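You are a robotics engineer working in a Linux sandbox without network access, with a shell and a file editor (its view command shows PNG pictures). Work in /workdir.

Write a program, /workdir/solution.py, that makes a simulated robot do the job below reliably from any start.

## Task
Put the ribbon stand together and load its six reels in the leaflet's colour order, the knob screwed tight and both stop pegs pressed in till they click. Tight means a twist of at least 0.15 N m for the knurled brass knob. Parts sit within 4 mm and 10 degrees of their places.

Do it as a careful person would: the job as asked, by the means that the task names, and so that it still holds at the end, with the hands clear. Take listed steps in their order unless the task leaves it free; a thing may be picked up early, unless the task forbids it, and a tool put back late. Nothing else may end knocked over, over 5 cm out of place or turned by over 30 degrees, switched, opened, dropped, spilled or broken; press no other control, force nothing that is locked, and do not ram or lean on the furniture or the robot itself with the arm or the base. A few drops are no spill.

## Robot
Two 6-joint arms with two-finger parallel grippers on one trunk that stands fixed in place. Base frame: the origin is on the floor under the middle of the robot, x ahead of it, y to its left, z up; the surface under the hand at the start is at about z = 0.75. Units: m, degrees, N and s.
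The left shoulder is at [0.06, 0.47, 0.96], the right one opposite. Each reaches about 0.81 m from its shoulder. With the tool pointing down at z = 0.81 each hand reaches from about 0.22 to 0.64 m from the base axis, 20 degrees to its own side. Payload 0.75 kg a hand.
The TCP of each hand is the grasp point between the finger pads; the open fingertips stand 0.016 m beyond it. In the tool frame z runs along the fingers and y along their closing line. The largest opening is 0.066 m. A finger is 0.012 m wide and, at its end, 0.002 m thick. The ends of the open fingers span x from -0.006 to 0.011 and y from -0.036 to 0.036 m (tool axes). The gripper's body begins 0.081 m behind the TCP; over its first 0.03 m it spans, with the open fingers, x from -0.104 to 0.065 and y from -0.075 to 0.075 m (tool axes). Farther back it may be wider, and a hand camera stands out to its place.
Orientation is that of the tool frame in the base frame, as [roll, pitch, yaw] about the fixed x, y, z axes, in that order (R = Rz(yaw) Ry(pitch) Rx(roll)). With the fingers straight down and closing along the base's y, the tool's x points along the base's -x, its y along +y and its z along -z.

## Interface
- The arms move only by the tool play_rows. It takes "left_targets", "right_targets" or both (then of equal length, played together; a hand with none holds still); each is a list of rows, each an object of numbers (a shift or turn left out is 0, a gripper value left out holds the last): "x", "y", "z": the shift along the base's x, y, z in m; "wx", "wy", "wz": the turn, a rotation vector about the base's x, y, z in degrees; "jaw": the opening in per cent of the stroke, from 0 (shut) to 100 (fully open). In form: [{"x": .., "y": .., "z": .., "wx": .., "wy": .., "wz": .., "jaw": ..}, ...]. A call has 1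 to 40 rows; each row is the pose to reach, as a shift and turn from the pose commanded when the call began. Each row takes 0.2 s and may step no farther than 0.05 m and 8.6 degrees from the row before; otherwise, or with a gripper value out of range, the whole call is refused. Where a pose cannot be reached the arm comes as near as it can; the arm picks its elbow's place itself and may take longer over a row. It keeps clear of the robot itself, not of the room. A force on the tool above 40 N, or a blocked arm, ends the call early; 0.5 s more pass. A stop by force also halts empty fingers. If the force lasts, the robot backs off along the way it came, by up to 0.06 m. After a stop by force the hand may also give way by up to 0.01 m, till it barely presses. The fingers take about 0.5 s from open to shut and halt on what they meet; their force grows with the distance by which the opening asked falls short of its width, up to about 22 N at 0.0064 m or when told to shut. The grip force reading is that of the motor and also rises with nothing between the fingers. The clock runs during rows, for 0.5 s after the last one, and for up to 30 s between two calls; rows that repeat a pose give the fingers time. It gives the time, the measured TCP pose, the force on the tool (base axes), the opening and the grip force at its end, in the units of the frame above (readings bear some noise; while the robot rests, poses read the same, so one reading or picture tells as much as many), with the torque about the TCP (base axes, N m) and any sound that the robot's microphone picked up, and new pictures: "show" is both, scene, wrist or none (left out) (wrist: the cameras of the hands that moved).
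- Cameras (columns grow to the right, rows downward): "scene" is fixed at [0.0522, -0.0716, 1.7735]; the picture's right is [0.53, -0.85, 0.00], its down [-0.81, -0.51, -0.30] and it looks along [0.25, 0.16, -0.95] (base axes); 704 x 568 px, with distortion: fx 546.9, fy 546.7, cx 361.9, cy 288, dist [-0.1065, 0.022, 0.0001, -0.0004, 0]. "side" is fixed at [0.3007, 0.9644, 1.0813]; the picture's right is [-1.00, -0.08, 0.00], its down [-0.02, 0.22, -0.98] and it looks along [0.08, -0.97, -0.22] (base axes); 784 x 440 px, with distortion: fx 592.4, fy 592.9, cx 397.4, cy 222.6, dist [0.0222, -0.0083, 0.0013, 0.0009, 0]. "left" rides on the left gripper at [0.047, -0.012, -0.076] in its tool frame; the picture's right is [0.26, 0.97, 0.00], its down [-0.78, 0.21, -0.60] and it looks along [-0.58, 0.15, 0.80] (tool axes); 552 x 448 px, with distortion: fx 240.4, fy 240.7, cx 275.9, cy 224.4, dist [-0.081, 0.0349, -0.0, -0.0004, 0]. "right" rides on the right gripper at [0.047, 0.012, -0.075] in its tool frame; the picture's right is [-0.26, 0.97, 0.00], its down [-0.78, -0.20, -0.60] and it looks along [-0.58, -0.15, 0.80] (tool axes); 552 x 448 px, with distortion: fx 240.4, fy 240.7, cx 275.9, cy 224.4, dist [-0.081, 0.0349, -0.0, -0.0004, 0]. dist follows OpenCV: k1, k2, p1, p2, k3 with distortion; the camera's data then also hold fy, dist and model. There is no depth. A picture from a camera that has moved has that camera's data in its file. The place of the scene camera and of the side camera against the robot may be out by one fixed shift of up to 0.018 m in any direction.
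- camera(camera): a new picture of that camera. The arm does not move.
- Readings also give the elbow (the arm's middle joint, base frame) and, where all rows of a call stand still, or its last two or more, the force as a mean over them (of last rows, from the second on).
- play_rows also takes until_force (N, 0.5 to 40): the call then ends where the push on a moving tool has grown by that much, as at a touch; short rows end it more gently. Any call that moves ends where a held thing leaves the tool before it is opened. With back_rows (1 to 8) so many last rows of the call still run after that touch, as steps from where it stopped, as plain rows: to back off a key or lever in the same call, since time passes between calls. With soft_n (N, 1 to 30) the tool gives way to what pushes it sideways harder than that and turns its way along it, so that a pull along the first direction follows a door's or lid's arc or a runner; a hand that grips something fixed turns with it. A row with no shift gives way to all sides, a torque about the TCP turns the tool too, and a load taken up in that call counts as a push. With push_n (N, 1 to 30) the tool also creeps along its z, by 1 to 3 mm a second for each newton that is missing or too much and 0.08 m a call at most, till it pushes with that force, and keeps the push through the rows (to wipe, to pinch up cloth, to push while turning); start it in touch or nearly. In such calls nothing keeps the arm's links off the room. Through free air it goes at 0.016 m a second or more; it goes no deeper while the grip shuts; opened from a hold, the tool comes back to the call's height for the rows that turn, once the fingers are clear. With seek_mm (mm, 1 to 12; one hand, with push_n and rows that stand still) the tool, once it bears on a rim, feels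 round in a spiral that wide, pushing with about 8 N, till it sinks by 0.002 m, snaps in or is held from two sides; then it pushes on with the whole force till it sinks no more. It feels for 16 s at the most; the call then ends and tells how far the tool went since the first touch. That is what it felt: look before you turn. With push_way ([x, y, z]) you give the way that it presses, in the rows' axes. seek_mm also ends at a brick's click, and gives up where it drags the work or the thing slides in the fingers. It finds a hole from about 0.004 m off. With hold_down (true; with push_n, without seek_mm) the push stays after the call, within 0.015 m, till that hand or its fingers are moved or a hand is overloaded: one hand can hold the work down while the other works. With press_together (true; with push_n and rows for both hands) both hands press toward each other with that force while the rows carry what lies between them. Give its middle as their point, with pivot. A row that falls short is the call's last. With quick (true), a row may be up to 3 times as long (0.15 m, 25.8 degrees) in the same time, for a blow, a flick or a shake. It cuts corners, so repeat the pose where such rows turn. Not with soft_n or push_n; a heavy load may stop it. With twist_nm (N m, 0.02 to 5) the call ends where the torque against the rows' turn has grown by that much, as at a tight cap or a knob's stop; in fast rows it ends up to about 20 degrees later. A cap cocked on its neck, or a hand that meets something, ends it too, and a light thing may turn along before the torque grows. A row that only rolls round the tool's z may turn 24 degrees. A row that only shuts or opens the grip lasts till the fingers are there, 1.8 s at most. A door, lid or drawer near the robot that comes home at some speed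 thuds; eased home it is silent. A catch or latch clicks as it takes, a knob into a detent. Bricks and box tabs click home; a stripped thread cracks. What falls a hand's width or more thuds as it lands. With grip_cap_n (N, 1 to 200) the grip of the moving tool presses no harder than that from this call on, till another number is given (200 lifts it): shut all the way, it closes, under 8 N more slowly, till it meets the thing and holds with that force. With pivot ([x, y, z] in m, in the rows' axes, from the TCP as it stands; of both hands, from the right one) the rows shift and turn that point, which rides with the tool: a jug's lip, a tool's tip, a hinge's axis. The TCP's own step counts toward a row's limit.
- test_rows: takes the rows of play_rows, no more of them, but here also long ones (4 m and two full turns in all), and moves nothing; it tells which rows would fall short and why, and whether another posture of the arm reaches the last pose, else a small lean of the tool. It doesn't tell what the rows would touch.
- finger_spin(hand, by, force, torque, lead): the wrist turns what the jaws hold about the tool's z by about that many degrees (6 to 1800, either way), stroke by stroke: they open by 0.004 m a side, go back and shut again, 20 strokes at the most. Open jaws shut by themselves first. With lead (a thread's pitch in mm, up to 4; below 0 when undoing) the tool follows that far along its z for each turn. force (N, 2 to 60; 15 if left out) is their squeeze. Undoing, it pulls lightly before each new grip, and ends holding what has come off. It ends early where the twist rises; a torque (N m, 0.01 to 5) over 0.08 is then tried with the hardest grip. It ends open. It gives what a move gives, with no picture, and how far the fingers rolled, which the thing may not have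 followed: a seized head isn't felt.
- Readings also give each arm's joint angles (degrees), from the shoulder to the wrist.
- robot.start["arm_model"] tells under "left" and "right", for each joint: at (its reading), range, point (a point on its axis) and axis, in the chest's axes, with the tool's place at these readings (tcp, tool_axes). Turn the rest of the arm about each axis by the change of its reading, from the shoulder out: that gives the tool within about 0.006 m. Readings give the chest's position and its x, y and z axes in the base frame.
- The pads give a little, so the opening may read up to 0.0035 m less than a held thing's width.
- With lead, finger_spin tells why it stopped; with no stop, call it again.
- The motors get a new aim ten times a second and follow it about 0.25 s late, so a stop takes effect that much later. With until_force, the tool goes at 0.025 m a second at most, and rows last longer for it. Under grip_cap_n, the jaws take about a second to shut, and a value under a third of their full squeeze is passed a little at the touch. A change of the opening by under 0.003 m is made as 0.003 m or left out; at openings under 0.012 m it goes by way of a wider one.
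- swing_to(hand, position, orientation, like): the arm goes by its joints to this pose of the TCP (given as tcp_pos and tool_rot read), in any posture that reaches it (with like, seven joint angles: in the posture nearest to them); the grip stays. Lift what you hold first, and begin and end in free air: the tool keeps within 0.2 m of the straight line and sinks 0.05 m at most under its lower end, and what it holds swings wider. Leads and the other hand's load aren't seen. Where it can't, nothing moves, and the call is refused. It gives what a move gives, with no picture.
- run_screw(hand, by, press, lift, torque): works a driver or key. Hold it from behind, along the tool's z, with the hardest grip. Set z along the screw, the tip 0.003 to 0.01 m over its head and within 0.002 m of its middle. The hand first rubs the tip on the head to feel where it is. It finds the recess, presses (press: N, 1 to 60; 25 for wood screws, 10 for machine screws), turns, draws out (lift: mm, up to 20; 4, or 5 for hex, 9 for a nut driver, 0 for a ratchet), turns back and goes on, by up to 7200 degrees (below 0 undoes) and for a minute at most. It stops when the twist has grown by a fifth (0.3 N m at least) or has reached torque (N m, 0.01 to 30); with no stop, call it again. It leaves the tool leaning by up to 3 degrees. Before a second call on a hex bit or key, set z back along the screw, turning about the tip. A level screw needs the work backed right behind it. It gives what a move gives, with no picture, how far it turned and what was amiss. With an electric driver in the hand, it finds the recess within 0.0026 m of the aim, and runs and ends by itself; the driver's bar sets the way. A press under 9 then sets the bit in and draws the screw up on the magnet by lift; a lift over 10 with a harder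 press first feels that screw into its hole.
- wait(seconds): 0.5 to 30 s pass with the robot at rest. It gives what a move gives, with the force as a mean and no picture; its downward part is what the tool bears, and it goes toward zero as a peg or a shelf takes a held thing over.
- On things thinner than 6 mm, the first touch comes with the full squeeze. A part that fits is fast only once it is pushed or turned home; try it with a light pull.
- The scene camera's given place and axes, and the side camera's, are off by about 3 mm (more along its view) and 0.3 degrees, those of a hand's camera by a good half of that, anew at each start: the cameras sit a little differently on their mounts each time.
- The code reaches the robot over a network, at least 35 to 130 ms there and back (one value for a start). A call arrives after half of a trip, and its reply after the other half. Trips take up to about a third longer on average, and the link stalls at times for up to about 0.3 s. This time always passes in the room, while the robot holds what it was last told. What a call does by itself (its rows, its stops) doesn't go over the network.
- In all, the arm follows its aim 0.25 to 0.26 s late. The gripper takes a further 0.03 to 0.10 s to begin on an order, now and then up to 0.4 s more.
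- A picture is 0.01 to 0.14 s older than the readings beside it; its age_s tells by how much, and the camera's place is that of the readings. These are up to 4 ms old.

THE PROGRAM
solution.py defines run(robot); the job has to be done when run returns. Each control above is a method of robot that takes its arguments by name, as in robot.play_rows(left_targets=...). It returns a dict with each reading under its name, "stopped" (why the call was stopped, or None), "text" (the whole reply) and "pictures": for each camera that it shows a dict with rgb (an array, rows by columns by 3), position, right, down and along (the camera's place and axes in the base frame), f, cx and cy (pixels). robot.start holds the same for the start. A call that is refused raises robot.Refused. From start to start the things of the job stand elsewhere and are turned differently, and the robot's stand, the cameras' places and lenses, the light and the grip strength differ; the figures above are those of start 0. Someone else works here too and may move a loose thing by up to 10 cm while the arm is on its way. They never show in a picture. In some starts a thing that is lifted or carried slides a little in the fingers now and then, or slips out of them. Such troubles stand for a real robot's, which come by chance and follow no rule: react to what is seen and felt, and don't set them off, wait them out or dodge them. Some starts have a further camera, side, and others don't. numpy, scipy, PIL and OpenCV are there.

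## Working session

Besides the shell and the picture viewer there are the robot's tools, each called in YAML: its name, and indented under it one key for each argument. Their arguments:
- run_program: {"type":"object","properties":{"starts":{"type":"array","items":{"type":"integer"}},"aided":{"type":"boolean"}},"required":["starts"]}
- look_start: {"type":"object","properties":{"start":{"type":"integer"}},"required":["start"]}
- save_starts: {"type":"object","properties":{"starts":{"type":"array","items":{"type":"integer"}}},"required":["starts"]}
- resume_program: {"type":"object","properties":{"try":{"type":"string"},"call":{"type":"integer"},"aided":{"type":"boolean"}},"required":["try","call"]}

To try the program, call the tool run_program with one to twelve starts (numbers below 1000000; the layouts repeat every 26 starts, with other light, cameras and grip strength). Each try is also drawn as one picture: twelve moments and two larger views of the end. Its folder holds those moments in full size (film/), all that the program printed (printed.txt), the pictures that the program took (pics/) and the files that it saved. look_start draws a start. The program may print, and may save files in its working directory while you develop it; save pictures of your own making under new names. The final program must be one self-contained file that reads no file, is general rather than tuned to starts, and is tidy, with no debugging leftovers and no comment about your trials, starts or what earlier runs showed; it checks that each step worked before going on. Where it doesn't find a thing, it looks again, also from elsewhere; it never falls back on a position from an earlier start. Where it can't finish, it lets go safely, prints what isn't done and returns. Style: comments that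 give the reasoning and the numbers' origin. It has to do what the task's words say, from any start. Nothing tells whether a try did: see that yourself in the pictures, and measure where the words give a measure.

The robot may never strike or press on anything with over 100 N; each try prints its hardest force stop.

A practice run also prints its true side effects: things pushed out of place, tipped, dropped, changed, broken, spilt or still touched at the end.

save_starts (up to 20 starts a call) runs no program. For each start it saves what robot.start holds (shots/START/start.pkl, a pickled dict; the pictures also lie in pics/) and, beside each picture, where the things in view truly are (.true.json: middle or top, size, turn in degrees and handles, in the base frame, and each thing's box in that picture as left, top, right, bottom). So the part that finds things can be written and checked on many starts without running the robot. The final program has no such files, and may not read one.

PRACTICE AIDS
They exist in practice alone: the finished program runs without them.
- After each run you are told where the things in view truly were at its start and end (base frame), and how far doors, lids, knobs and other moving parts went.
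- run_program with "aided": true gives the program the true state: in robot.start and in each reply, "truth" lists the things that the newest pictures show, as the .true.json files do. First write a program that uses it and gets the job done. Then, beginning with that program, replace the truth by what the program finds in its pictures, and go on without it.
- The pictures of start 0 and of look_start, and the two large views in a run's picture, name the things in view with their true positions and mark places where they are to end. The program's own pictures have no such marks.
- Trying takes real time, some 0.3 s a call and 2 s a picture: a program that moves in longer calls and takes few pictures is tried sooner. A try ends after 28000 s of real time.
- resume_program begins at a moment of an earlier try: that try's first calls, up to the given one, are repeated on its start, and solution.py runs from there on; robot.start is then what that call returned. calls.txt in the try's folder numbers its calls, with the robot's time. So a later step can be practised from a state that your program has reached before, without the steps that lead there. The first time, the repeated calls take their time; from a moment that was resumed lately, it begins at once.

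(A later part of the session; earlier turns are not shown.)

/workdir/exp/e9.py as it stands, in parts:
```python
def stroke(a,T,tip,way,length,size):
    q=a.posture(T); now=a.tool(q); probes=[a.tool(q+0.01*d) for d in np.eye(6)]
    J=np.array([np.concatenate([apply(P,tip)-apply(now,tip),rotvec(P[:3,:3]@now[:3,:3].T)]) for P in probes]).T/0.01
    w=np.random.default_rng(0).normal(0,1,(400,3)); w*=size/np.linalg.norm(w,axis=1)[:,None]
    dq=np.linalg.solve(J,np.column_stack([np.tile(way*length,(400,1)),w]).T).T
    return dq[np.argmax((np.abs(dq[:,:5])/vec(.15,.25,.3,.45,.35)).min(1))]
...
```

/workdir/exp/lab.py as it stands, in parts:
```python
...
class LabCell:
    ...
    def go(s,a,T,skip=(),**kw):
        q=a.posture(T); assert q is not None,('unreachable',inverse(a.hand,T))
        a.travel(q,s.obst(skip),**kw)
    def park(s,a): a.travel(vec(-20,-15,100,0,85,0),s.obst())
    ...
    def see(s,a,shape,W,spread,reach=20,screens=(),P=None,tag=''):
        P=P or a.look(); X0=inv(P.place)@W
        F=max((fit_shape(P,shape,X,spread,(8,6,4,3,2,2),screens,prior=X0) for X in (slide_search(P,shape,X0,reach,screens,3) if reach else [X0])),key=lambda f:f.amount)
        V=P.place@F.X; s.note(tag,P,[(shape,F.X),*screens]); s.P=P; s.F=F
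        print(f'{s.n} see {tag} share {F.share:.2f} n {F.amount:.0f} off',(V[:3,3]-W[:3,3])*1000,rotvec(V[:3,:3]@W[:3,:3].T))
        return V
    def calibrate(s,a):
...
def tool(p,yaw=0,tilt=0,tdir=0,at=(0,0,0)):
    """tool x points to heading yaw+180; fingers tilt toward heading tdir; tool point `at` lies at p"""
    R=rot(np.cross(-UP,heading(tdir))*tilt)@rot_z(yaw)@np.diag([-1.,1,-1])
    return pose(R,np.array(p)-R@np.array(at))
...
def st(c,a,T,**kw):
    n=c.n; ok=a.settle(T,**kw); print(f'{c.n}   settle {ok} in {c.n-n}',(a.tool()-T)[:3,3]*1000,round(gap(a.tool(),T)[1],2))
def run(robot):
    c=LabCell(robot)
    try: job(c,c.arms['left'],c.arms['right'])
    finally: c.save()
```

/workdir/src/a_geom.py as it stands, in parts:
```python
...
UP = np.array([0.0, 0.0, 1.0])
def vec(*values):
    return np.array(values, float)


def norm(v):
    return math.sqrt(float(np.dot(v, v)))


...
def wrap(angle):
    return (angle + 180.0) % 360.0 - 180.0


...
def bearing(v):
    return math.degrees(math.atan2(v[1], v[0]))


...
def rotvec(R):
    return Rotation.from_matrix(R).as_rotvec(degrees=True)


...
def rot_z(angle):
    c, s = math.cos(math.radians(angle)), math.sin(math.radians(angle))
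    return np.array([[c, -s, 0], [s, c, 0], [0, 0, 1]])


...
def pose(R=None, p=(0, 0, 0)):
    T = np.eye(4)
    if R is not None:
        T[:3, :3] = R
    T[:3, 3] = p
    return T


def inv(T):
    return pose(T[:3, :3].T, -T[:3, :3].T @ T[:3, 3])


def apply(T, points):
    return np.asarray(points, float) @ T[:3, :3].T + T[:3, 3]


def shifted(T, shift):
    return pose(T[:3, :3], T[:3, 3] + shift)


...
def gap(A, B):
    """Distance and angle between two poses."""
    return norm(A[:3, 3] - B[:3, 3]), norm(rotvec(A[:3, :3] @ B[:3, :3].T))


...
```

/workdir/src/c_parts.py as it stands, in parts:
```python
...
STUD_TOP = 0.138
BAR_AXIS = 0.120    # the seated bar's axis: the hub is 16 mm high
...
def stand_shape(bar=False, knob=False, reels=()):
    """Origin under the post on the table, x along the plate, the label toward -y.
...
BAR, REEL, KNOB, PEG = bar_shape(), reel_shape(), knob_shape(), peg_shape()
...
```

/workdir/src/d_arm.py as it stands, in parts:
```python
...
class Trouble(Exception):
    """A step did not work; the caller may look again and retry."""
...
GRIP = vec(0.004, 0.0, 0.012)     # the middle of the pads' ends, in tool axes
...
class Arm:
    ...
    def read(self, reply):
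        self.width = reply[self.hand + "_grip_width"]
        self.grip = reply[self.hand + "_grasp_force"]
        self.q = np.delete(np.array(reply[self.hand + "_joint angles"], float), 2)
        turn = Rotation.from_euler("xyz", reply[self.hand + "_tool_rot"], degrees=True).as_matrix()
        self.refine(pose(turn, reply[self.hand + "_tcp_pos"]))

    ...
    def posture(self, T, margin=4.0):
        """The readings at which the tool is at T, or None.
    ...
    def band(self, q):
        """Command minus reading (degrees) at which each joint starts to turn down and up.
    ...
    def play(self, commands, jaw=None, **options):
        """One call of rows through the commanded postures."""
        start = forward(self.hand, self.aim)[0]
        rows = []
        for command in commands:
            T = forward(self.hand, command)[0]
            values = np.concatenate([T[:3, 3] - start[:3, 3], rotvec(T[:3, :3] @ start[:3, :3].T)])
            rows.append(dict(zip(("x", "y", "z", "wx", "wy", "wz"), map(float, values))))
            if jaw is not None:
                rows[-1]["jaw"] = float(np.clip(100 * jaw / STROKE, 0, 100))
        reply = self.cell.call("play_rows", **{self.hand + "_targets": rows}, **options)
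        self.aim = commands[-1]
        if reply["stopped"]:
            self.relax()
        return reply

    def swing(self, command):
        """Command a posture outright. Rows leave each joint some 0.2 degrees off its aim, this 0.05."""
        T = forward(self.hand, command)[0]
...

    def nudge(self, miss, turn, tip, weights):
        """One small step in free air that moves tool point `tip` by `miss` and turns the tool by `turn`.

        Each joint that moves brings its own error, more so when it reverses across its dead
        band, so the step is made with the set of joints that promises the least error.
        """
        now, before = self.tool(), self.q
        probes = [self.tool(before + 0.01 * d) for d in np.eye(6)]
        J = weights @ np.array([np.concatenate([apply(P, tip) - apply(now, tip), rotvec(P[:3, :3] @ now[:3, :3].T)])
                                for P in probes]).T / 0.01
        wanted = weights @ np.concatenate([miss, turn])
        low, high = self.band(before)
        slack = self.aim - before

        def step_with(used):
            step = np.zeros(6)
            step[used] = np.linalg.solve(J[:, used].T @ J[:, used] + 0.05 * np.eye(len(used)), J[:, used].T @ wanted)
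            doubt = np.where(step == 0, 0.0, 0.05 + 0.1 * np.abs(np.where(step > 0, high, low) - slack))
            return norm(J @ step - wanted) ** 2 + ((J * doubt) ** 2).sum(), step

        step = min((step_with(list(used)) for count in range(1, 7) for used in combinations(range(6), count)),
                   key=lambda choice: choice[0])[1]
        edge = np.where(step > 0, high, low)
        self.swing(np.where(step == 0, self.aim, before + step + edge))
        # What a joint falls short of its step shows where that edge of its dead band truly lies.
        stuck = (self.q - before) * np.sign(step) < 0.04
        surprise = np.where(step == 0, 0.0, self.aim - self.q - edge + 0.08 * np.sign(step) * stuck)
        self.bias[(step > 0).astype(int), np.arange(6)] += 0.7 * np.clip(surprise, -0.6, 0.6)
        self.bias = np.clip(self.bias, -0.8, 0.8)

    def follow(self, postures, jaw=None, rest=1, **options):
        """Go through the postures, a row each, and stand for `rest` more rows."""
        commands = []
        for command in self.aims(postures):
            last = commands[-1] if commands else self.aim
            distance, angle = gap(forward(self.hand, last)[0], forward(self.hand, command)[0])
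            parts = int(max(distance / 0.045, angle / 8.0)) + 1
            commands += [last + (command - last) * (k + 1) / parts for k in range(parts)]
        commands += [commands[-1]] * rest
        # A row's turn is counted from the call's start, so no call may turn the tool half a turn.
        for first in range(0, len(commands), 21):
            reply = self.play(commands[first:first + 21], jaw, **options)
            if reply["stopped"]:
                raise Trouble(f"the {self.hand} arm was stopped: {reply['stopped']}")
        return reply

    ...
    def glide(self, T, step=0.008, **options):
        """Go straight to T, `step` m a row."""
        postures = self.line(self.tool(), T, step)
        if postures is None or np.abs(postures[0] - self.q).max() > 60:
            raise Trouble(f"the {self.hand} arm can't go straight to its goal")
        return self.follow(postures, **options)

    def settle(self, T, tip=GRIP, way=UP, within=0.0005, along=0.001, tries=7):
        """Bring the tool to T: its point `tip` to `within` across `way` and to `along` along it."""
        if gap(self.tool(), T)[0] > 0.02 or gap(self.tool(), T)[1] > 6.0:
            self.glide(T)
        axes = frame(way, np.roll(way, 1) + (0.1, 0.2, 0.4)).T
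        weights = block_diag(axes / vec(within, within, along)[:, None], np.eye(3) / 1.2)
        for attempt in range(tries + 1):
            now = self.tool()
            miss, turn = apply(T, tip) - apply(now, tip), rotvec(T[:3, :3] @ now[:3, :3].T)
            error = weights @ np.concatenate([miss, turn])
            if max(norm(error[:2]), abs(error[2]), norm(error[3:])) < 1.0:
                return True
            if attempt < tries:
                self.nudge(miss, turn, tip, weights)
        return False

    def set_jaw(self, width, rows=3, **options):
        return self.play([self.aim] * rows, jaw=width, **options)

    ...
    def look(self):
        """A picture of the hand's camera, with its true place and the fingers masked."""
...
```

```bash
cd /workdir && cat exp/lab.py exp/e9.py exp/e8.py exp/e7.py; cat dev/layouts.py dev/shots.py dev/lib.py dev/build.sh
```

```text
import pickle,time,os
np.set_printoptions(precision=2,suppress=True,linewidth=200)
class LabCell:
    def __init__(s,robot):
        s.robot=robot; s.arms={}; s.n=0; s.shots=[]; s.sight=[]; s.reply=robot.start
        start=robot.start; resumed=start.get('t',1)>0
        if resumed: start=robot.wait(seconds=0.5); start['pictures']={h:robot.camera(camera=h)['pictures'][h] for h in SIDE}
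        s.arms={h:Arm(s,h,start) for h in SIDE}
        if resumed:
            st=pickle.load(open('/workdir/v/state.pkl','rb'))
            for h,a in s.arms.items(): a.offset,a.mount=st[h]
            s.W=st['W']; s.truth=st['truth']
            for a in s.arms.values(): a.relax()
        else:
            s.truth=robot.start['truth']; s.W={}
            for t in s.truth:
                n=t['name']
                if 'yaw' not in t: continue
                if n=='stop peg': n='peg2' if 'peg1' in s.W else 'peg1'
                elif 'reel' in n: n=n.split()[0]
                elif 'knob' in n: n='knob'
                elif 'base' in n: n='stand'
                s.W[n]=pose(rot_z(t['yaw']),t['centre'])
            s.W['stand'][2,3]=TABLE
    def state(s): pickle.dump({**{h:(a.offset,a.mount) for h,a in s.arms.items()},'W':s.W,'truth':s.truth},open('state.pkl','wb'))
    def call(s,m,**kw):
        r=getattr(s.robot,m)(**kw); s.n+=1
        if 'left_tcp_pos' in r:
            s.reply=r
            for a in s.arms.values(): a.read(r)
        extra=[l for l in r['text'].split('\n') if not l.startswith(('t:','left_','right_','chest','stops so far','left joints','right joints','taken'))]
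        if extra or r['stopped']: print(f'  [{s.n} {m}]',r['stopped'],extra)
        return r
    def obst(s,skip=()):
        B=[(pose(None,(0.5,0,0.25)),(1,2,0.5)),(pose(None,(-0.013,0,0.433)),(0.2,0.6,0.4))]
        for n,T in s.W.items():
            if n in skip: continue
            if n=='stand': B+=[(T@pose(None,(0,0,0.01)),(0.1,0.05,0.01)),(T@pose(None,(0,0,0.07)),(0.012,0.017,0.072))]
            elif n=='cross bar': B.append((T,(0.113,0.01,0.008)))
            elif n=='peg block': B.append((T,(0.04,0.015,0.008)))
            elif n=='ribbon stand leaflet': B.append((T@pose(rot((54,0,0)))@pose(None,(0,0,-0.02)),(0.21,0.164,0.02)))
            elif n in('knob','peg1','peg2'): B.append((pose(None,T[:3,3]),(0.012,0.012,0.008)))
            elif n in ('red','green','blue','pink','purple','yellow'): B.append((T,(0.025,0.025,0.012)))
        return Obstacles(B)
    def go(s,a,T,skip=(),**kw):
        q=a.posture(T); assert q is not None,('unreachable',inverse(a.hand,T))
        a.travel(q,s.obst(skip),**kw)
    def park(s,a): a.travel(vec(-20,-15,100,0,85,0),s.obst())
    def note(s,tag,P,items):
        s.shots.append((tag,P.rgb.astype(np.uint8),{k:v for k,v in P.__dict__.items() if k not in('rgb','soft')},items))
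    def save(s): pickle.dump([(t,rgb,d,[(sh.__dict__,X) for sh,X in it]) for t,rgb,d,it in s.shots],open('shots.pkl','wb')); s.state()
    def see(s,a,shape,W,spread,reach=20,screens=(),P=None,tag=''):
        P=P or a.look(); X0=inv(P.place)@W
        F=max((fit_shape(P,shape,X,spread,(8,6,4,3,2,2),screens,prior=X0) for X in (slide_search(P,shape,X0,reach,screens,3) if reach else [X0])),key=lambda f:f.amount)
        V=P.place@F.X; s.note(tag,P,[(shape,F.X),*screens]); s.P=P; s.F=F
        print(f'{s.n} see {tag} share {F.share:.2f} n {F.amount:.0f} off',(V[:3,3]-W[:3,3])*1000,rotvec(V[:3,:3]@W[:3,:3].T))
        return V
    def calibrate(s,a):
        sg=SIDE[a.hand]; S=s.W['stand']; pics=[]; obs=[]; sh=stand_shape()
        out=bearing(S[:3,3]-shoulder(a.hand))
        for back,tilt,td,yaw in ((0.08,20,0,0),(0.16,55,-35*sg,-20*sg),(0.12,40,30*sg,70*sg)):
            T=tool(S[:3,3]+(0,0,0.2)-back*heading(out+td),out+yaw,tilt,out+td)
            s.go(a,T); P=a.look(); pics.append(P); a.find_mount(pics); P.hidden=finger_mask(P,a.mount,a.width); P.place=a.tool()@a.mount
            s.see(a,sh,S,vec(6,6,6,.03,.03,.03),50,P=P,tag='cal'); obs.append((P.q,s.F.X))
            def res(o): 
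                r=[]
                for q,X in obs:
                    V=forward(a.hand,q+o)[0]@a.mount@X; r+=[*((V[:3,3]-S[:3,3])/0.002),*(rotvec(V[:3,:3]@S[:3,:3].T)/0.4)]
                return np.r_[r,o/3]
            a.offset=least_squares(res,a.offset).x
        print(a.hand,'offset',a.offset,'res',res(a.offset),'mount',(a.mount-a.given_mount)[:3,3]*1000)
def tool(p,yaw=0,tilt=0,tdir=0,at=(0,0,0)):
    """tool x points to heading yaw+180; fingers tilt toward heading tdir; tool point `at` lies at p"""
    R=rot(np.cross(-UP,heading(tdir))*tilt)@rot_z(yaw)@np.diag([-1.,1,-1])
    return pose(R,np.array(p)-R@np.array(at))
ff=lambda a:' '.join(f'{v:5.2f}' for v in a)
_sw=Arm.swing
def _swing(a,cmd):
    q,aim=a.q,a.aim; r=_sw(a,cmd)
    open('swings.txt','a').write(f"{a.cell.n} {a.hand[0]} cmd {ff(cmd-aim)} | moved {ff(a.q-q)} | slack {ff(a.aim-a.q)} | band {ff(a.band(a.q)[0,:5])} / {ff(a.band(a.q)[1,:5])} | {ff((a.tool()-a.tool(q))[:3,3]*1000)}\n")
    if r['stopped']: raise Trouble('swing stopped')
    return r
Arm.swing=_swing
def st(c,a,T,**kw):
    n=c.n; ok=a.settle(T,**kw); print(f'{c.n}   settle {ok} in {c.n-n}',(a.tool()-T)[:3,3]*1000,round(gap(a.tool(),T)[1],2))
def run(robot):
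    c=LabCell(robot)
    try: job(c,c.arms['left'],c.arms['right'])
    finally: c.save()
def stroke(a,T,tip,way,length,size):
    q=a.posture(T); now=a.tool(q); probes=[a.tool(q+0.01*d) for d in np.eye(6)]
    J=np.array([np.concatenate([apply(P,tip)-apply(now,tip),rotvec(P[:3,:3]@now[:3,:3].T)]) for P in probes]).T/0.01
    w=np.random.default_rng(0).normal(0,1,(400,3)); w*=size/np.linalg.norm(w,axis=1)[:,None]
    dq=np.linalg.solve(J,np.column_stack([np.tile(way*length,(400,1)),w]).T).T
    return dq[np.argmax((np.abs(dq[:,:5])/vec(.15,.25,.3,.45,.35)).min(1))]
def job(c,L,R):
    c.park(R); a=L; rng=np.random.default_rng(0); k=int(round(c.W['stand'][0,3]*1000))
    T={413:tool((0.42,0.12,0.99-0.03),-44),495:tool((0.40,0.22,0.96),-90,60,-90)@pose(rot_z(0)),528:tool((0.42,0.26,0.93),90,60,-90)}[k]
    T=shifted(T,(-0.06,0.08,0)) if k!=413 else shifted(T,(-0.03,0.03,0)); c.go(a,T); print(a.q)
    for mode,size,length in (('swing',1.2,0.004),('swing',0.7,0.003),('rows',1.2,0.004),('plain',0,0.004)):
        d=stroke(a,T,GRIP,-UP,length,size) if size else a.posture(shifted(T,-length*UP))-a.posture(T); print(mode,'stroke',d); E=[];F=[]
        for i in range(8):
            G=shifted(T,rng.normal(0,0.0007,3)); q=a.posture(G); lo,hi=a.band(q); fw=np.where(d>0,hi,lo); bw=np.where(d>0,lo,hi)
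            mv=a.swing if mode!='rows' else (lambda cmd:a.play([(cmd+a.aim)/2,cmd,cmd]))
            mv(q-1.3*d+bw); mv(q+fw); e=(apply(a.tool(),GRIP)-apply(G,GRIP))*1000; E.append(e)
            mv(q+d+fw); F.append((apply(a.tool(),GRIP)-apply(G,GRIP))*1000+(0,0,length*1000))
        E=np.array(E);F=np.array(F); print('  above mean',E.mean(0),'sd',E.std(0),'| in mean',F.mean(0),'sd',F.std(0),'| diff sd',(F-E).std(0))
def job(c,L,R):
    t0=time.time(); print('wall',time.strftime('%X'))
    c.park(R); c.calibrate(L); S=c.W['stand']; sh=stand_shape()
    S=c.see(L,sh,S,vec(1.5,1.5,3,.01,.01,.005),30,tag='stand')
    side=1 if S[0,1]>0 else -1; hd=bearing(side*S[:3,1])
    G=lambda back:tool(apply(S,(0,0,0.095)),hd,45,hd,at=(0.004,0,0.010+back))
    c.go(L,G(0.05),jaw=0.05)
    S=c.see(L,sh,S,vec(1.5,1.5,3,.01,.01,.005),30,tag='stand'); L.glide(G(0)); st(c,L,G(0),way=G(0)[:3,2],within=0.001,along=0.002)
    S=c.see(L,sh,S,vec(1.5,1.5,3,.01,.01,.005),10,tag='stand')
    L.set_jaw(0,4); print('w',L.width,L.grip); H=inv(L.tool())@S
    T=shifted(L.tool(),(0,0,0.03)); L.glide(T,0.005); print('lag',(L.tool()-T)[:3,3]*1000,ff(L.aim-L.q),c.reply['left_ft_force'])
    V=c.see(L,sh,L.tool()@H,vec(5,5,3,.005,.005,.005),10,tag='lifted'); print(V[:3,3],rotvec(V[:3,:3]@S[:3,:3].T))
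    N=pose(rot_z(bearing(S[:3,0])+37),(0.46,0.2,TABLE)) if c.robot.start['truth'] and abs(S[0,3]-0.53)<0.02 else shifted(S,(-0.02,0.02,0))
    L.glide(shifted(N@inv(H),(0,0,0.03)),0.01); L.glide(shifted(N@inv(H),(0,0,0.0)),0.004); L.relax()
    V=c.see(L,sh,L.tool()@H,vec(5,5,3,.005,.005,.005),10,tag='down'); print(V[:3,3],rotvec(V[:3,:3]@N[:3,:3].T))
    L.set_jaw(0.05); L.glide(L.tool()@pose(None,(0,0,-0.06)))
    S=c.W['stand']=c.see(L,sh,N,vec(1.5,1.5,3,.01,.01,.005),20,tag='stand')
    B=c.W['cross bar']; along=lambda B:bearing(B[:3,0]) if abs(wrap(bearing(B[:3,0])+90))<90 else bearing(B[:3,0])+180
    at=(0.004,0,0.0175)
    c.go(L,tool(B[:3,3]+(0,0,0.05),along(B),at=at),jaw=0.04)
    B=c.see(L,BAR,B,vec(1,1.5,5,.01,.01,.005),tag='bar'); st(c,L,tool(B[:3,3]+(0,0,0.015),along(B),at=at),within=0.001)
    B=c.see(L,BAR,B,vec(1,1.5,5,.01,.01,.005),tag='bar'); L.glide(tool(B[:3,3],along(B),at=at),0.004); st(c,L,tool(B[:3,3],along(B),at=at),within=0.001)
    L.set_jaw(0,4); print('w',L.width,L.grip); H=inv(L.tool())@B
    L.glide(shifted(L.tool(),(0,0,0.04)))
    B=c.see(L,BAR,L.tool()@H,vec(2,8,2,.004,.002,.003),tag='held'); H=inv(L.tool())@B; print('H',H[:3,3]*1000,rotvec(H[:3,:3]))
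    flip=pose(rot_z(0 if S[:3,0]@B[:3,0]>0 else 180))
    goal=lambda h:S@pose(None,(0,0,STUD_TOP+0.008+h))@flip@inv(H)
    L.glide(shifted(L.tool(),(0,0,0.14)),0.02)
    c.go(L,goal(0.02),skip=['cross bar'])
    for h in (0.005,0.004):
        P=L.look(); B=c.see(L,BAR,L.tool()@H,vec(2,8,2,.004,.002,.003),0,P=P,tag='held'); H=inv(L.tool())@B
        S=c.see(L,sh,S,vec(1.5,1.5,3,.01,.01,.005),10,[(BAR,c.F.X)],P,tag='stand'); print('  rel',(inv(S)@B)[:3,3]*1000,rotvec((inv(S)@B@flip)[:3,:3]),'H',H[:3,3]*1000)
        st(c,L,goal(h),tip=H[:3,3])
    for h in (-0.004,-0.016,-0.026,-0.030):
        L.glide(goal(h),0.003); print(c.n,'lag',(L.tool()-goal(h))[:3,3]*1000,c.reply['left_ft_force'])
        P=L.look(); B=c.see(L,BAR,L.tool()@H,vec(2,8,2,.004,.002,.003),0,P=P,tag='held')
        S2=c.see(L,sh,S,vec(1.5,1.5,3,.01,.01,.005),10,[(BAR,c.F.X)],P,tag='stand'); print('  rel',(inv(S2)@B)[:3,3]*1000,rotvec((inv(S2)@B@flip)[:3,:3]))
    L.relax(); L.set_jaw(0.035); L.glide(shifted(L.tool(),(0,0,0.04)),jaw=0.05)
    S=c.W['stand']=c.see(L,stand_shape(True),S,vec(1.5,1.5,3,.01,.01,.005),10,tag='done'); c.W['cross bar']=S@pose(None,(0,0,BAR_AXIS))
    print('wall',time.strftime('%X'))
def st(c,a,T,**kw):
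    n=c.n; ok=a.settle(T,**kw); print(f'   settle {ok} in {c.n-n}',(a.tool()-T)[:3,3]*1000,round(gap(a.tool(),T)[1],2))
def job(c,L,R):
    S=c.W['stand']; c.W['cross bar']=S@pose(None,(0,0,0.122)); sh=stand_shape(True)
    L.glide(shifted(L.tool(),(-0.03,0.04,0.02)),jaw=0.066)
    ends=S[:3,3]+(0,0,0.12)
    # from the side, low
    for tilt,td in ((85,-35),):
        T=tool(ends-0.05*heading(td)+(0,0,0.01),td,tilt,td); T=T@pose(rot_z(180)); 
        for TT in (T,T@pose(rot_z(180))):
            if L.posture(TT) is not None: print('side',L.posture(TT)); c.go(L,TT); c.see(L,sh,S,vec(1.5,1.5,3,.01,.01,.005),15,tag='side'); break
    K=c.W['knob']; K=pose(None,K[:3,3]); at=(0.001,0,0.010)
    out=bearing(K[:3,3]-shoulder('left'))
    c.go(L,tool(K[:3,3]+(0,0,0.04),out,at=at),jaw=0.045)
    for h in (0.02,0.0):
        K=c.see(L,KNOB,K,vec(1,1,.1,.01,.01,.002),tag='knob'); st(c,L,tool(K[:3,3]+(0,0,h),out,at=at))
    K=c.see(L,KNOB,K,vec(1,1,.1,.01,.01,.002),tag='knob'); print('before',(inv(L.tool())@K)[:3,3]*1000)
    L.set_jaw(0,4); print('w',L.width,L.grip); H=inv(L.tool())@K
    L.glide(shifted(L.tool(),(0,0,0.04)))
    K=c.see(L,KNOB,L.tool()@H,vec(2,2,.1,.003,.003,.002),tag='held'); H=inv(L.tool())@K; print('H',H[:3,3]*1000,rotvec(H[:3,:3]))
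    L.glide(shifted(L.tool(),(0,0,0.14)),0.02)
    yaw=bearing(S[:3,3]-shoulder('left'))
    goal=lambda h:tool(apply(S,(0,0,STUD_TOP+0.008+h)),yaw,at=H[:3,3])
    c.go(L,goal(0.02),skip=['knob'])
    for h in (0.010,0.004,0.003):
        P=L.look(); K=c.see(L,KNOB,L.tool()@H,vec(2,2,.1,.002,.002,.002),0,P=P,tag='held'); H=inv(L.tool())@K
        S=c.see(L,sh,S,vec(1.5,1.5,3,.01,.01,.005),10,[(KNOB,c.F.X)],P,tag='stand'); print('  rel',(inv(S)@K)[:3,3]*1000,'H',H[:3,3]*1000)
        st(c,L,goal(h),tip=H[:3,3],within=0.0004)
    for h in (0.0,-0.003,-0.007):
        L.swing(L.aims([L.posture(goal(h))])[0]); print(c.n,'lag',(L.tool()-goal(h))[:3,3]*1000,c.reply['left_ft_force'])
        P=L.look(); K=c.see(L,KNOB,L.tool()@H,vec(2,2,.1,.002,.002,.002),0,P=P,tag='held')
        S2=c.see(L,sh,S,vec(1.5,1.5,3,.01,.01,.005),10,[(KNOB,c.F.X)],P,tag='stand'); print('  rel',(inv(S2)@K)[:3,3]*1000)
    c.W['stand']=S
    print(L.q); r=c.call('finger_spin',hand='left',by=720,lead=1.0); print(r['text']); print(L.q)
    P=L.look(); K=c.see(L,KNOB,K,vec(2,2,.1,.002,.002,.004),0,P=P,tag='held')
    S2=c.see(L,sh,S,vec(1.5,1.5,3,.01,.01,.005),10,[(KNOB,c.F.X)],P,tag='stand'); print('  rel',(inv(S2)@K)[:3,3]*1000)
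from lib import *
def truth(k):
    W={}; seen=set()
    for f in glob.glob(f'/workdir/shots/{k}/pics/*.true.json'):
        d=json.load(open(f)); d=d['things'] if isinstance(d,dict) and 'things' in d else d
        for t in d:
            n=t['name']; key=(n,tuple(np.round(t.get('centre',[0]),3)))
            if key in seen or 'yaw' not in t: continue
            seen.add(key)
            if n=='stop peg': n='peg2' if 'peg1' in W else 'peg1'
            elif 'reel' in n: n=n.split()[0]
            elif 'knob' in n: n='knob'
            elif 'stand base' in n: n='stand'
            elif n=='cross bar': n='bar'
            elif n=='peg block': n='block'
            elif n=='ribbon stand leaflet': n='leaflet'
            else: continue
            W[n]=pose(rot_z(t['yaw']),t['centre'])
    return W
COL=dict(red=(0,0,220),green=(0,160,0),blue=(220,80,0),pink=(200,150,255),purple=(160,0,130),yellow=(0,220,240))
def draw(W,extra=()):
    im=np.full((330,520,3),200,np.uint8); px=lambda p:(int(290-p[1]*500),int(330-(p[0]-0.15)*500))
    def box(T,a,b,c,t=-1):
        pts=np.array([px(apply(T,(i*a,j*b,0))) for i,j in((1,1),(1,-1),(-1,-1),(-1,1))]); cv2.fillConvexPoly(im,pts,c) if t<0 else cv2.polylines(im,[pts],True,c,t)
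    for h in SIDE: cv2.circle(im,px(shoulder(h)),265,(150,150,150),1)
    for n,T in W.items():
        if n in COL: cv2.circle(im,px(T[:3,3]),13,COL[n],-1)
        elif n=='stand': box(T,.1,.05,(40,60,110)); box(T@pose(None,(0,-.035,0)),.04,.007,(255,255,255))
        elif n=='bar': box(T,.113,.006,(110,170,210))
        elif n=='block': box(T,.04,.015,(110,170,210))
        elif n=='leaflet': box(T,.21,.096,(255,255,255))
        elif n=='knob': cv2.circle(im,px(T[:3,3]),6,(0,150,190),-1)
        elif 'peg' in n: cv2.circle(im,px(T[:3,3]),4,(0,0,0),-1)
    for T in extra: box(T,.1,.05,(0,0,255),2)
    return im
if __name__=='__main__':
    mont([draw(truth(k)) for k in range(26)],5,'v/a.png',0.75,list(range(26)))
from lib import *
def load(run):
    out=[]
    for tag,rgb,d,items in pickle.load(open(glob.glob(f'/workdir/runs/{run}*/shots.pkl')[0],'rb')):
        P=Picture.__new__(Picture); P.__dict__.update(d); P.rgb=rgb.astype(np.float32); P.soft=cv2.GaussianBlur(P.rgb,(0,0),0.7)
        it=[]
        for sd,X in items:
            s=Shape(1); s.__dict__.update(sd); it.append((s,X))
        out.append((tag,P,it))
    return out
if __name__=='__main__':
    S=load(sys.argv[1])
    if len(sys.argv)==2: print([(i,s[0]) for i,s in enumerate(S)]); sys.exit()
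    idx=[int(i) for i in sys.argv[2].split(',')]; zoom=float(sys.argv[3]) if len(sys.argv)>3 else 1.5
    box=[int(v) for v in sys.argv[4].split(',')] if len(sys.argv)>4 else (100,0,452,280)
    ims=[]
    for i in idx:
        tag,P,it=S[i]; P.rgb=255*(P.rgb/255)**0.75
        e=cv2.morphologyEx(P.hidden.astype(np.uint8),cv2.MORPH_GRADIENT,np.ones((2,2)))>0; P.rgb[e]=0.6*P.rgb[e]+0.4*vec(255,0,0)
        ims.append(overlay(P,it,zoom,box))
    mont(ims,min(len(ims),max(1,1700//ims[0].shape[1])),'/workdir/v/a.png',1,[f'{i} {S[i][0]}' for i in idx])
import sys,pickle,glob,json,time
sys.path.insert(0,'/workdir/dev')
from mont import mont
for f in sorted(glob.glob('/workdir/src/[a-y]_*.py')): exec(compile(open(f).read(),f,'exec'))
np.set_printoptions(precision=4,suppress=True,linewidth=200)
def overlay(pic,items,zoom=2,box=None):
    im=cv2.resize(pic.rgb.astype(np.uint8)[:,:,::-1],None,fx=zoom,fy=zoom,interpolation=cv2.INTER_CUBIC)
    allp=[]
    for k,(sh,X) in enumerate(items):
        _,px,n,st,w=visible_edges(pic,sh,X,[i for j,i in enumerate(items) if j!=k])
        allp.append(px)
        for p,s in zip(px,st):
            q=np.rint((p+0.5)*zoom-0.5).astype(int)
            cv2.circle(im,tuple(map(int,q)),1 if zoom>2.5 else 0,(0,255,0) if s.any() else (255,255,0),-1)
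    if box=='auto':
        p=np.vstack(allp); 
        if len(p)==0: return im
        lo=np.maximum(p.min(0)-10,0);hi=p.max(0)+10; box=[*lo,*hi]
    if box is not None:
        b=(np.array(box)*zoom).astype(int); im=im[b[1]:b[3],b[0]:b[2]]
    return im
def handlog(run):
    out=[];last=None
    for tag,r in pickle.load(open(f'/workdir/runs/{run}/log.pkl','rb')):
        if 'left_tcp_pos' in r: last=r
        for c,p in (r.get('pictures') or {}).items():
            out.append((tag,c,p,last,r.get('truth')))
    return out
def readT(r,h): return pose(Rotation.from_euler('xyz',r[h+'_tool_rot'],degrees=True).as_matrix(),r[h+'_tcp_pos'])
def darkmask(P):
    m=(P.soft.max(2)<55)&(P.soft.max(2)-P.soft.min(2)<9)
    m=cv2.morphologyEx(m.astype(np.uint8),cv2.MORPH_OPEN,np.ones((7,7)))
    n,lab=cv2.connectedComponents(m); keep=np.unique(lab[-60:]); m=np.isin(lab,keep[keep>0]).astype(np.uint8)
    P.hidden=cv2.dilate(m,np.ones((9,9)))>0
def score(P,S,X,screens=()):
    pts,px,n,st,w=visible_edges(P,S,X,screens)
    if len(pts)<3: return 0,1e-9
    r,l=edge_profiles(P,px,n,st,np.array([-.5,0,.5])); c=np.maximum(r[:,1],0)/(l[:,1]+20)
    return (w*c/(c+0.1)).sum(),w.sum()
def calib(make,D,views,names,spread,rounds=2,stepmm=0.25,span=6):
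    for it in range(rounds):
        for k in names:
            vals=D[k]+np.arange(-span,span+1)*stepmm*1e-3/(it+1); sc=[]
            for v in vals:
                S=make({**D,k:v}); a=np.array([score(P,S,fit_shape(P,S,X,spread,(2,)).X) for P,X in views]); sc.append(a[:,0].sum()/a[:,1].sum())
            D[k]=float(vals[np.argmax(ndimage.gaussian_filter1d(np.array(sc),0.8,mode='nearest'))])
            S=make(D); views[:]=[(P,fit_shape(P,S,X,spread,(3,2)).X) for P,X in views]
        print({k:round(v*1000,2) for k,v in D.items()})
    return D
#!/bin/bash
cd /workdir
if [ -n "$1" ]; then cat src/[a-y]_*.py "$@" > solution.py; else cat src/[a-z]_*.py > solution.py; fi
python3 -m py_compile solution.py && wc -l solution.py
```

View /workdir/start0/pics/000_scene.png

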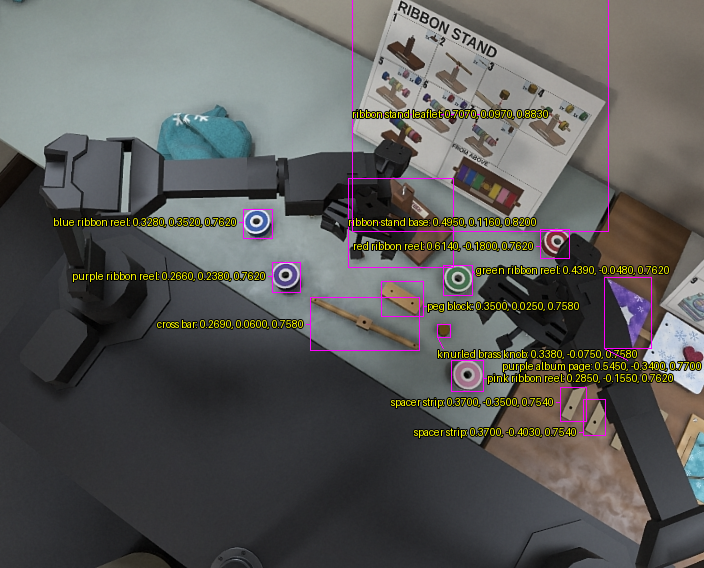

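```bash
cd /workdir && python3 dev/layouts.py && ls runs && cat shots/0/pics/000_scene.true.json | head -c 5000
```

```text
003_start1
004_start0
005_start0
006_start14
007_start2
008_start14
009_start14
010_start14
011_start14
012_start14
013_start0
013_start10
013_start23
014_start0
014_start10
014_start14
{"time_s": 0.0, "things": [{"name": "ribbon stand base", "centre": [0.495, 0.116, 0.82], "size": [0.2, 0.1, 0.141], "yaw": 77.0, "tilt": 0, "foot_top_z": [0.75, 0.891], "box": [348, 178, 453, 267]}, {"name": "cross bar", "centre": [0.269, 0.06, 0.758], "size": [0.226, 0.02, 0.016], "yaw": -83.0, "tilt": 0, "foot_top_z": [0.75, 0.766], "box": [310, 297, 419, 350]}, {"name": "purple ribbon reel", "centre": [0.266, 0.238, 0.762], "size": [0.054, 0.054, 0.024], "yaw": 24.0, "tilt": 0, "foot_top_z": [0.75, 0.774], "box": [272, 262, 300, 292]}, {"name": "blue ribbon reel", "centre": [0.328, 0.352, 0.762], "size": [0.054, 0.054, 0.024], "yaw": -144.0, "tilt": 0, "foot_top_z": [0.75, 0.774], "box": [243, 209, 272, 238]}, {"name": "green ribbon reel", "centre": [0.439, -0.048, 0.762], "size": [0.054, 0.054, 0.024], "yaw": 98.0, "tilt": 0, "foot_top_z": [0.75, 0.774], "box": [443, 265, 472, 295]}, {"name": "yellow ribbon reel", "centre": [0.426, 0.286, 0.762], "size": [0.054, 0.054, 0.024], "yaw": 48.0, "tilt": 0, "foot_top_z": [0.75, 0.774]}, {"name": "pink ribbon reel", "centre": [0.285, -0.155, 0.762], "size": [0.054, 0.054, 0.024], "yaw": -135.0, "tilt": 0, "foot_top_z": [0.75, 0.774], "box": [451, 360, 483, 391]}, {"name": "red ribbon reel", "centre": [0.614, -0.18, 0.762], "size": [0.054, 0.054, 0.024], "yaw": -173.0, "tilt": 0, "foot_top_z": [0.75, 0.774], "box": [540, 229, 569, 258]}, {"name": "knurled brass knob", "centre": [0.338, -0.075, 0.758], "size": [0.023, 0.023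, 0.017], "yaw": 79.0, "tilt": 0, "foot_top_z": [0.75, 0.767], "box": [437, 324, 450, 337]}, {"name": "stop peg", "centre": [0.378, 0.145, 0.756], "size": [0.013, 0.013, 0.027], "yaw": -35.0, "tilt": 90, "foot_top_z": [0.75, 0.763]}, {"name": "stop peg", "centre": [0.427, -0.214, 0.756], "size": [0.013, 0.013, 0.027], "yaw": 11.0, "tilt": 90, "foot_top_z": [0.75, 0.763]}, {"name": "peg block", "centre": [0.35, 0.025, 0.758], "size": [0.08, 0.03, 0.016], "yaw": -90.0, "tilt": 0, "foot_top_z": [0.75, 0.766], "box": [381, 281, 423, 316]}, {"name": "spacer strip", "centre": [0.37, -0.35, 0.754], "size": [0.019, 0.11, 0.009], "yaw": -88.0, "tilt": 0, "foot_top_z": [0.75, 0.759], "box": [560, 387, 586, 421]}, {"name": "spacer strip", "centre": [0.37, -0.403, 0.754], "size": [0.019, 0.11, 0.009], "yaw": -91.0, "tilt": 0, "foot_top_z": [0.75, 0.759], "box": [583, 399, 605, 435]}, {"name": "ribbon stand leaflet", "centre": [0.707, 0.097, 0.883], "size": [0.42, 0.193, 0.265], "yaw": -91.0, "tilt": 0, "foot_top_z": [0.75, 1.015], "box": [352, -6, 608, 231]}, {"name": "purple album page", "centre": [0.545, -0.34, 0.77], "size": [0.125, 0.115, 0.012], "yaw": -89.0, "tilt": 0, "foot_top_z": [0.764, 0.776], "box": [604, 277, 651, 348]}]}
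```

View /workdir/v/a.png

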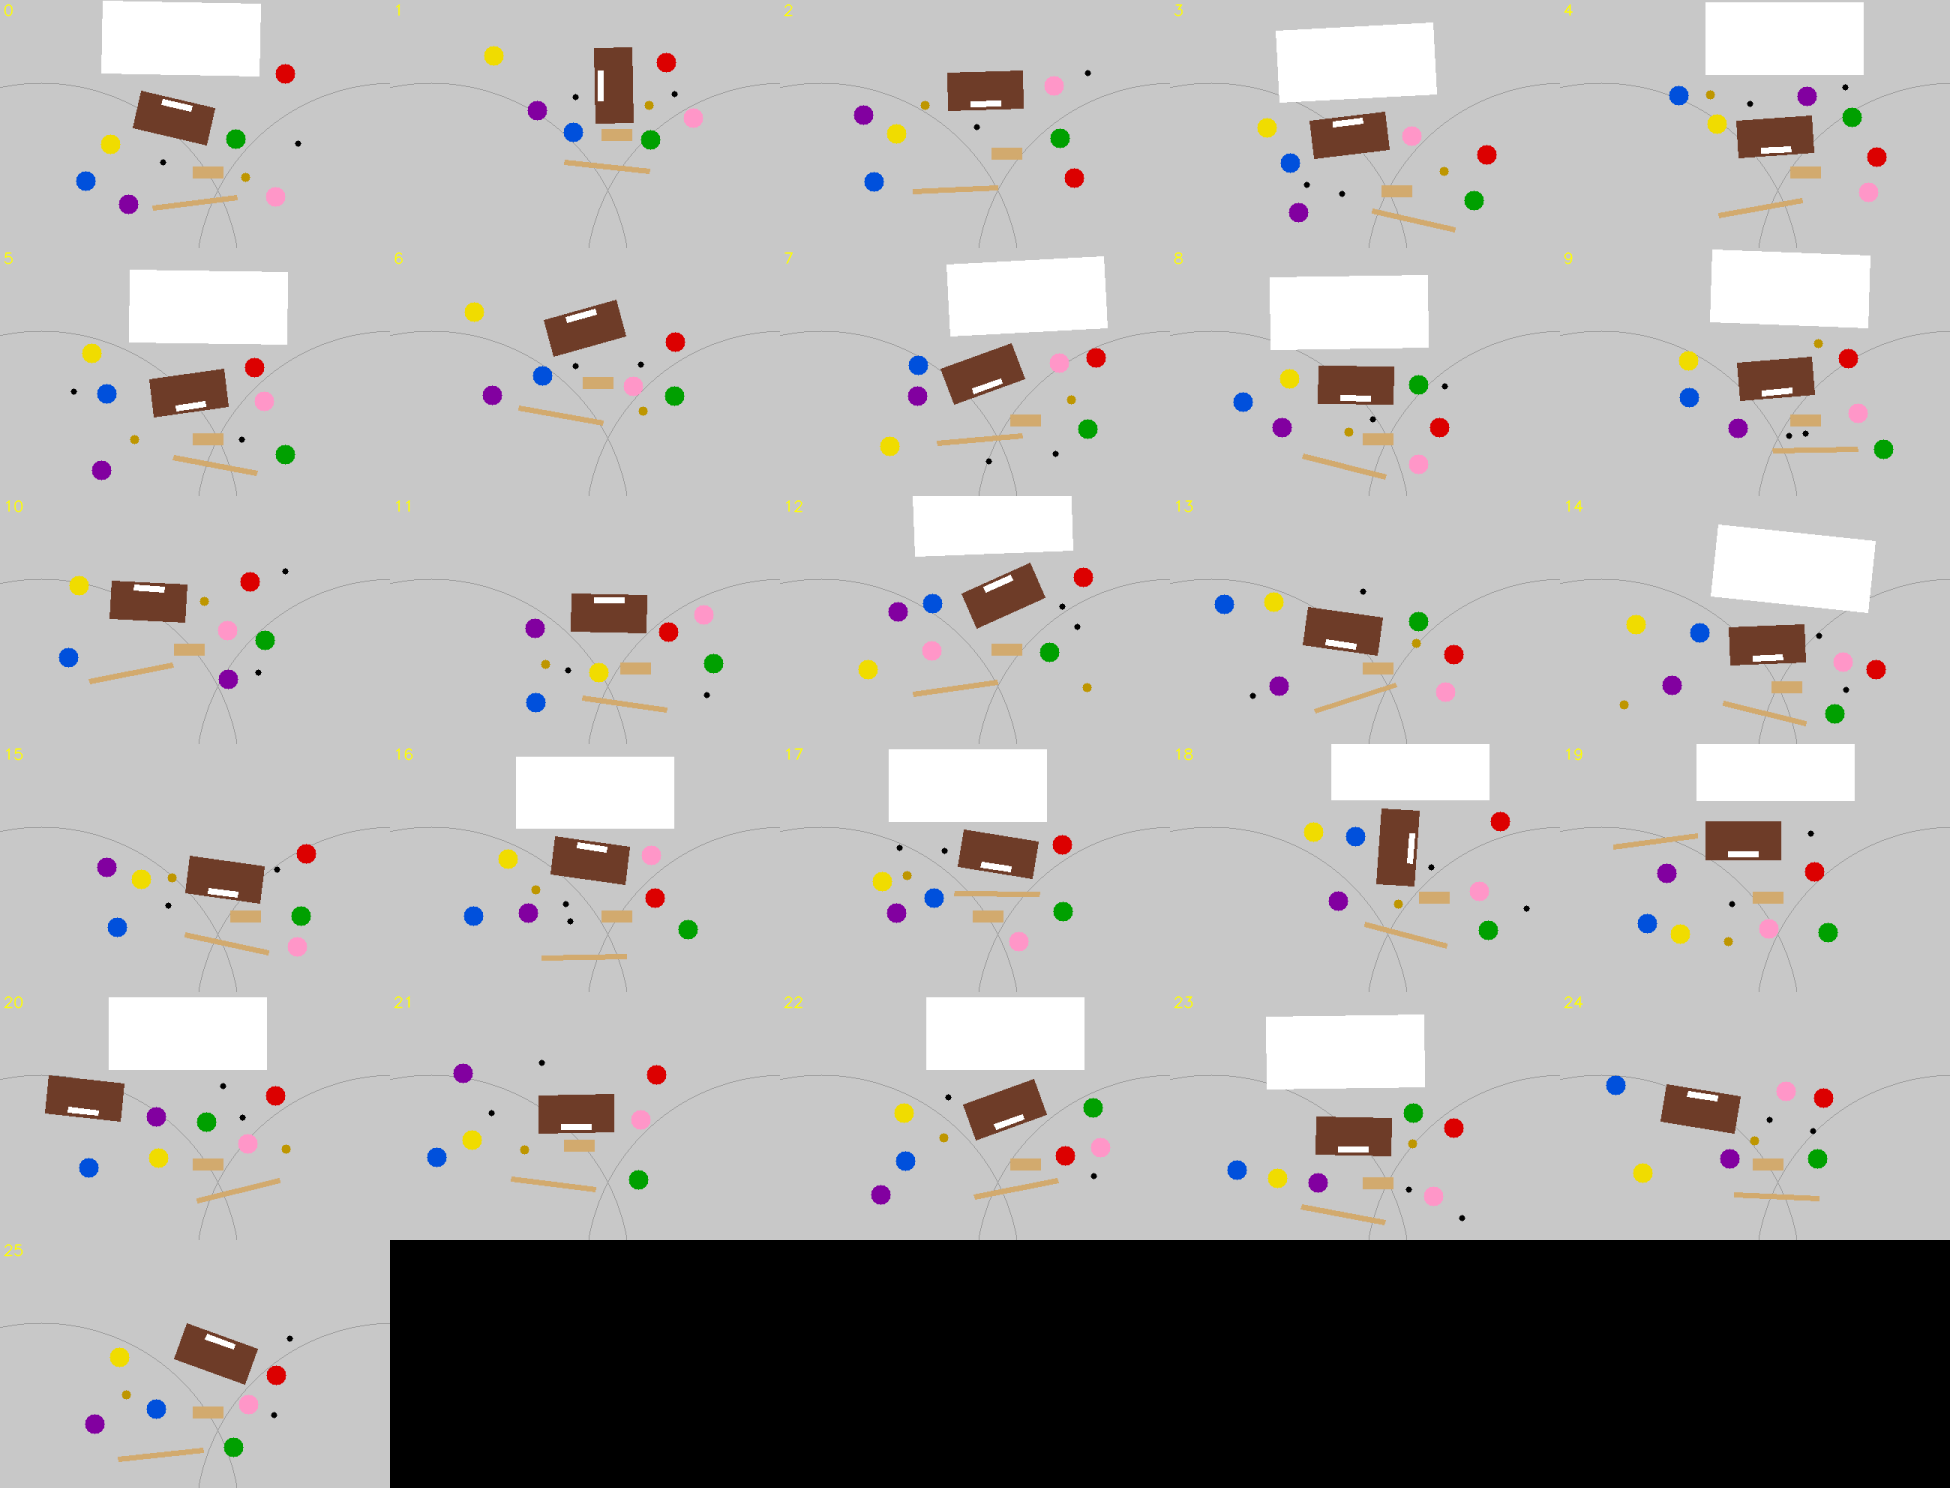

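```bash
cd /workdir && python3 - <<'EOF'
import re
s=open('src/d_arm.py').read()
a=s.index('    def nudge('); b=s.index('    def follow(')
s=s[:a]+s[b:]
a=s.index('    def settle('); b=s.index('    def set_jaw(')
s=s[:a]+'''    def stroke(self, T, tip, way, length):
        """A joint step that takes tool point `tip` `length` along `way` and turns every joint by a sure amount.

        A joint that hardly turns may rest anywhere in its dead band, so the tool may tilt
        by a degree about the tip to give each joint something to do.
        """
        q = self.posture(T, 0.0)
        now, probes = self.tool(q), [self.tool(q + 0.01 * d) for d in np.eye(6)]
        J = np.array([np.concatenate([apply(P, tip) - apply(now, tip), rotvec(P[:3, :3] @ now[:3, :3].T)])
                      for P in probes]).T / 0.01
        turns = np.random.default_rng(0).normal(0, 1, (400, 3))
        turns /= np.linalg.norm(turns, axis=1)[:, None]
        steps = np.linalg.solve(J, np.column_stack([np.tile(way * length, (400, 1)), turns]).T).T
        return steps[np.argmax((np.abs(steps[:, :5]) / (0.15, 0.25, 0.3, 0.45, 0.35)).min(1))]

    def settle(self, T, tip=GRIP, way=-UP, within=0.0005, along=0.0015, tries=5):
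        """Bring tool point `tip` to its place at pose T, to `within` across `way` and `along` along it.

        The arm backs off 5 mm and comes in along `way`. Friction then holds every joint back
        by the same amount each time (to 0.25 mm at the hand), so each miss corrects the next run.
        """
        if self.posture(T, 1.0) is None:
            raise Trouble(f"the {self.hand} arm can't reach its goal")
        step = self.stroke(T, tip, way, 0.004)
        if gap(self.tool(), T)[0] > 0.008 or gap(self.tool(), T)[1] > 4.0:
            self.glide(shifted(T, -0.005 * way), rest=0)
        for attempt in range(tries):
            q = self.posture(T, 0.0)
            low, high = self.band(q)
            self.swing(q - 1.3 * step + np.where(step > 0, low, high))
            self.swing(q + np.where(step > 0, high, low))
            self.bias[(step > 0).astype(int), np.arange(6)] += (0.9 if attempt == 0 else 0.6) * (q - self.q)
            self.bias = np.clip(self.bias, -1.5, 1.5)
            miss = apply(T, tip) - apply(self.tool(), tip)
            if norm(np.cross(miss, way)) < within and abs(miss @ way) < along:
                return True
        return False

'''+s[b:]
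s=s.replace('''        self.aim = command
        return reply

    def relax''','''        self.aim = command
        if reply["stopped"]:
            self.aim = self.q + self.band(self.q).mean(0)
            raise Trouble(f"the {self.hand} arm was stopped: {reply['stopped']}")
        return reply

    def relax''')
open('src/d_arm.py','w').write(s)
EOF
cat > exp/e10.py <<'EOF'
def level(S): return pose(rot_z(bearing(S[:3,0])),S[:3,3])
def levelat(S,h):
    p=apply(S,(0,0,h)); return pose(rot_z(bearing(S[:3,0])),p-(0,0,h))
def job(c,L,R):
    c.park(R); c.calibrate(L); S=c.W['stand']; sh=stand_shape()
    S=c.see(L,sh,S,vec(1.5,1.5,3,.01,.01,.005),30,tag='stand')
    B=c.W['cross bar']; along=lambda B:bearing(B[:3,0]) if abs(wrap(bearing(B[:3,0])+90))<90 else bearing(B[:3,0])+180
    at=(0.004,0,0.013)
    c.go(L,tool(B[:3,3]+(0,0,0.05),along(B),at=at),jaw=0.04)
    B=c.see(L,BAR,B,vec(1,1.5,5,.01,.01,.005),tag='bar'); st(c,L,tool(B[:3,3]+(0,0,0.018),along(B),at=at),within=0.001)
    B=c.see(L,BAR,B,vec(1,1.5,5,.01,.01,.005),tag='bar'); at=(0.004,0,0.0155); L.glide(tool(B[:3,3],along(B),at=at),0.004); print('down',(inv(L.tool())@B)[:3,3]*1000)
    L.set_jaw(0,4); print('w',L.width,L.grip); H=inv(L.tool())@B
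    L.glide(shifted(L.tool(),(0,0,0.04)))
    B=c.see(L,BAR,L.tool()@H,vec(2,8,2,.004,.002,.003),tag='held'); H=inv(L.tool())@B; print('H',H[:3,3]*1000,rotvec(H[:3,:3]))
    flip=pose(rot_z(0 if S[:3,0]@B[:3,0]>0 else 180))
    goal=lambda h,y=0:S@pose(None,(0,y,STUD_TOP+0.008+h))@flip@inv(H)
    L.glide(shifted(L.tool(),(0,0,0.14)),0.02)
    c.go(L,goal(0.02),skip=['cross bar'])
    for h,y in ((0.012,0.022),(0.012,-0.022),(0.004,0),(0.004,0)):
        st(c,L,goal(h,y),tip=H[:3,3],within=0.001 if y else 0.0004)
        P=L.look(); B=c.see(L,BAR,L.tool()@H,vec(2,8,2,.004,.002,.003),0,P=P,tag='held'); H=inv(L.tool())@B
        S2=c.see(L,sh,levelat(S,.13),vec(.5,.5,3,.01,.01,.005),10,[(BAR,c.F.X)],P,tag='stand'); print('  top',apply(S2,(0,0,.135))*1000,'rel',(inv(S2)@B)[:3,3]*1000,rotvec((inv(S2)@B@flip)[:3,:3]),'H',H[:3,3]*1000)
        if y: S=levelat(S2,.13)
    for h in (-0.004,-0.016,-0.026,-0.030):
        L.glide(goal(h),0.003); print(c.n,'lag',(L.tool()-goal(h))[:3,3]*1000,c.reply['left_ft_force'])
        P=L.look(); B=c.see(L,BAR,L.tool()@H,vec(2,8,2,.004,.002,.003),0,P=P,tag='held')
        S2=c.see(L,sh,S,vec(.5,.5,3,.01,.01,.005),10,[(BAR,c.F.X)],P,tag='stand'); print('  rel',(inv(S2)@B)[:3,3]*1000,rotvec((inv(S2)@B@flip)[:3,:3]))
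    L.relax(); L.set_jaw(0.035); L.glide(shifted(L.tool(),(0,0,0.04)),jaw=0.05)
    S=c.W['stand']=c.see(L,stand_shape(True),S,vec(.5,.5,3,.01,.01,.005),10,tag='done'); c.W['cross bar']=S@pose(None,(0,0,BAR_AXIS))
    print('BAR DONE',c.n)
EOF
dev/build.sh exp/lab.py exp/e10.py
```

```text
999 solution.py
```

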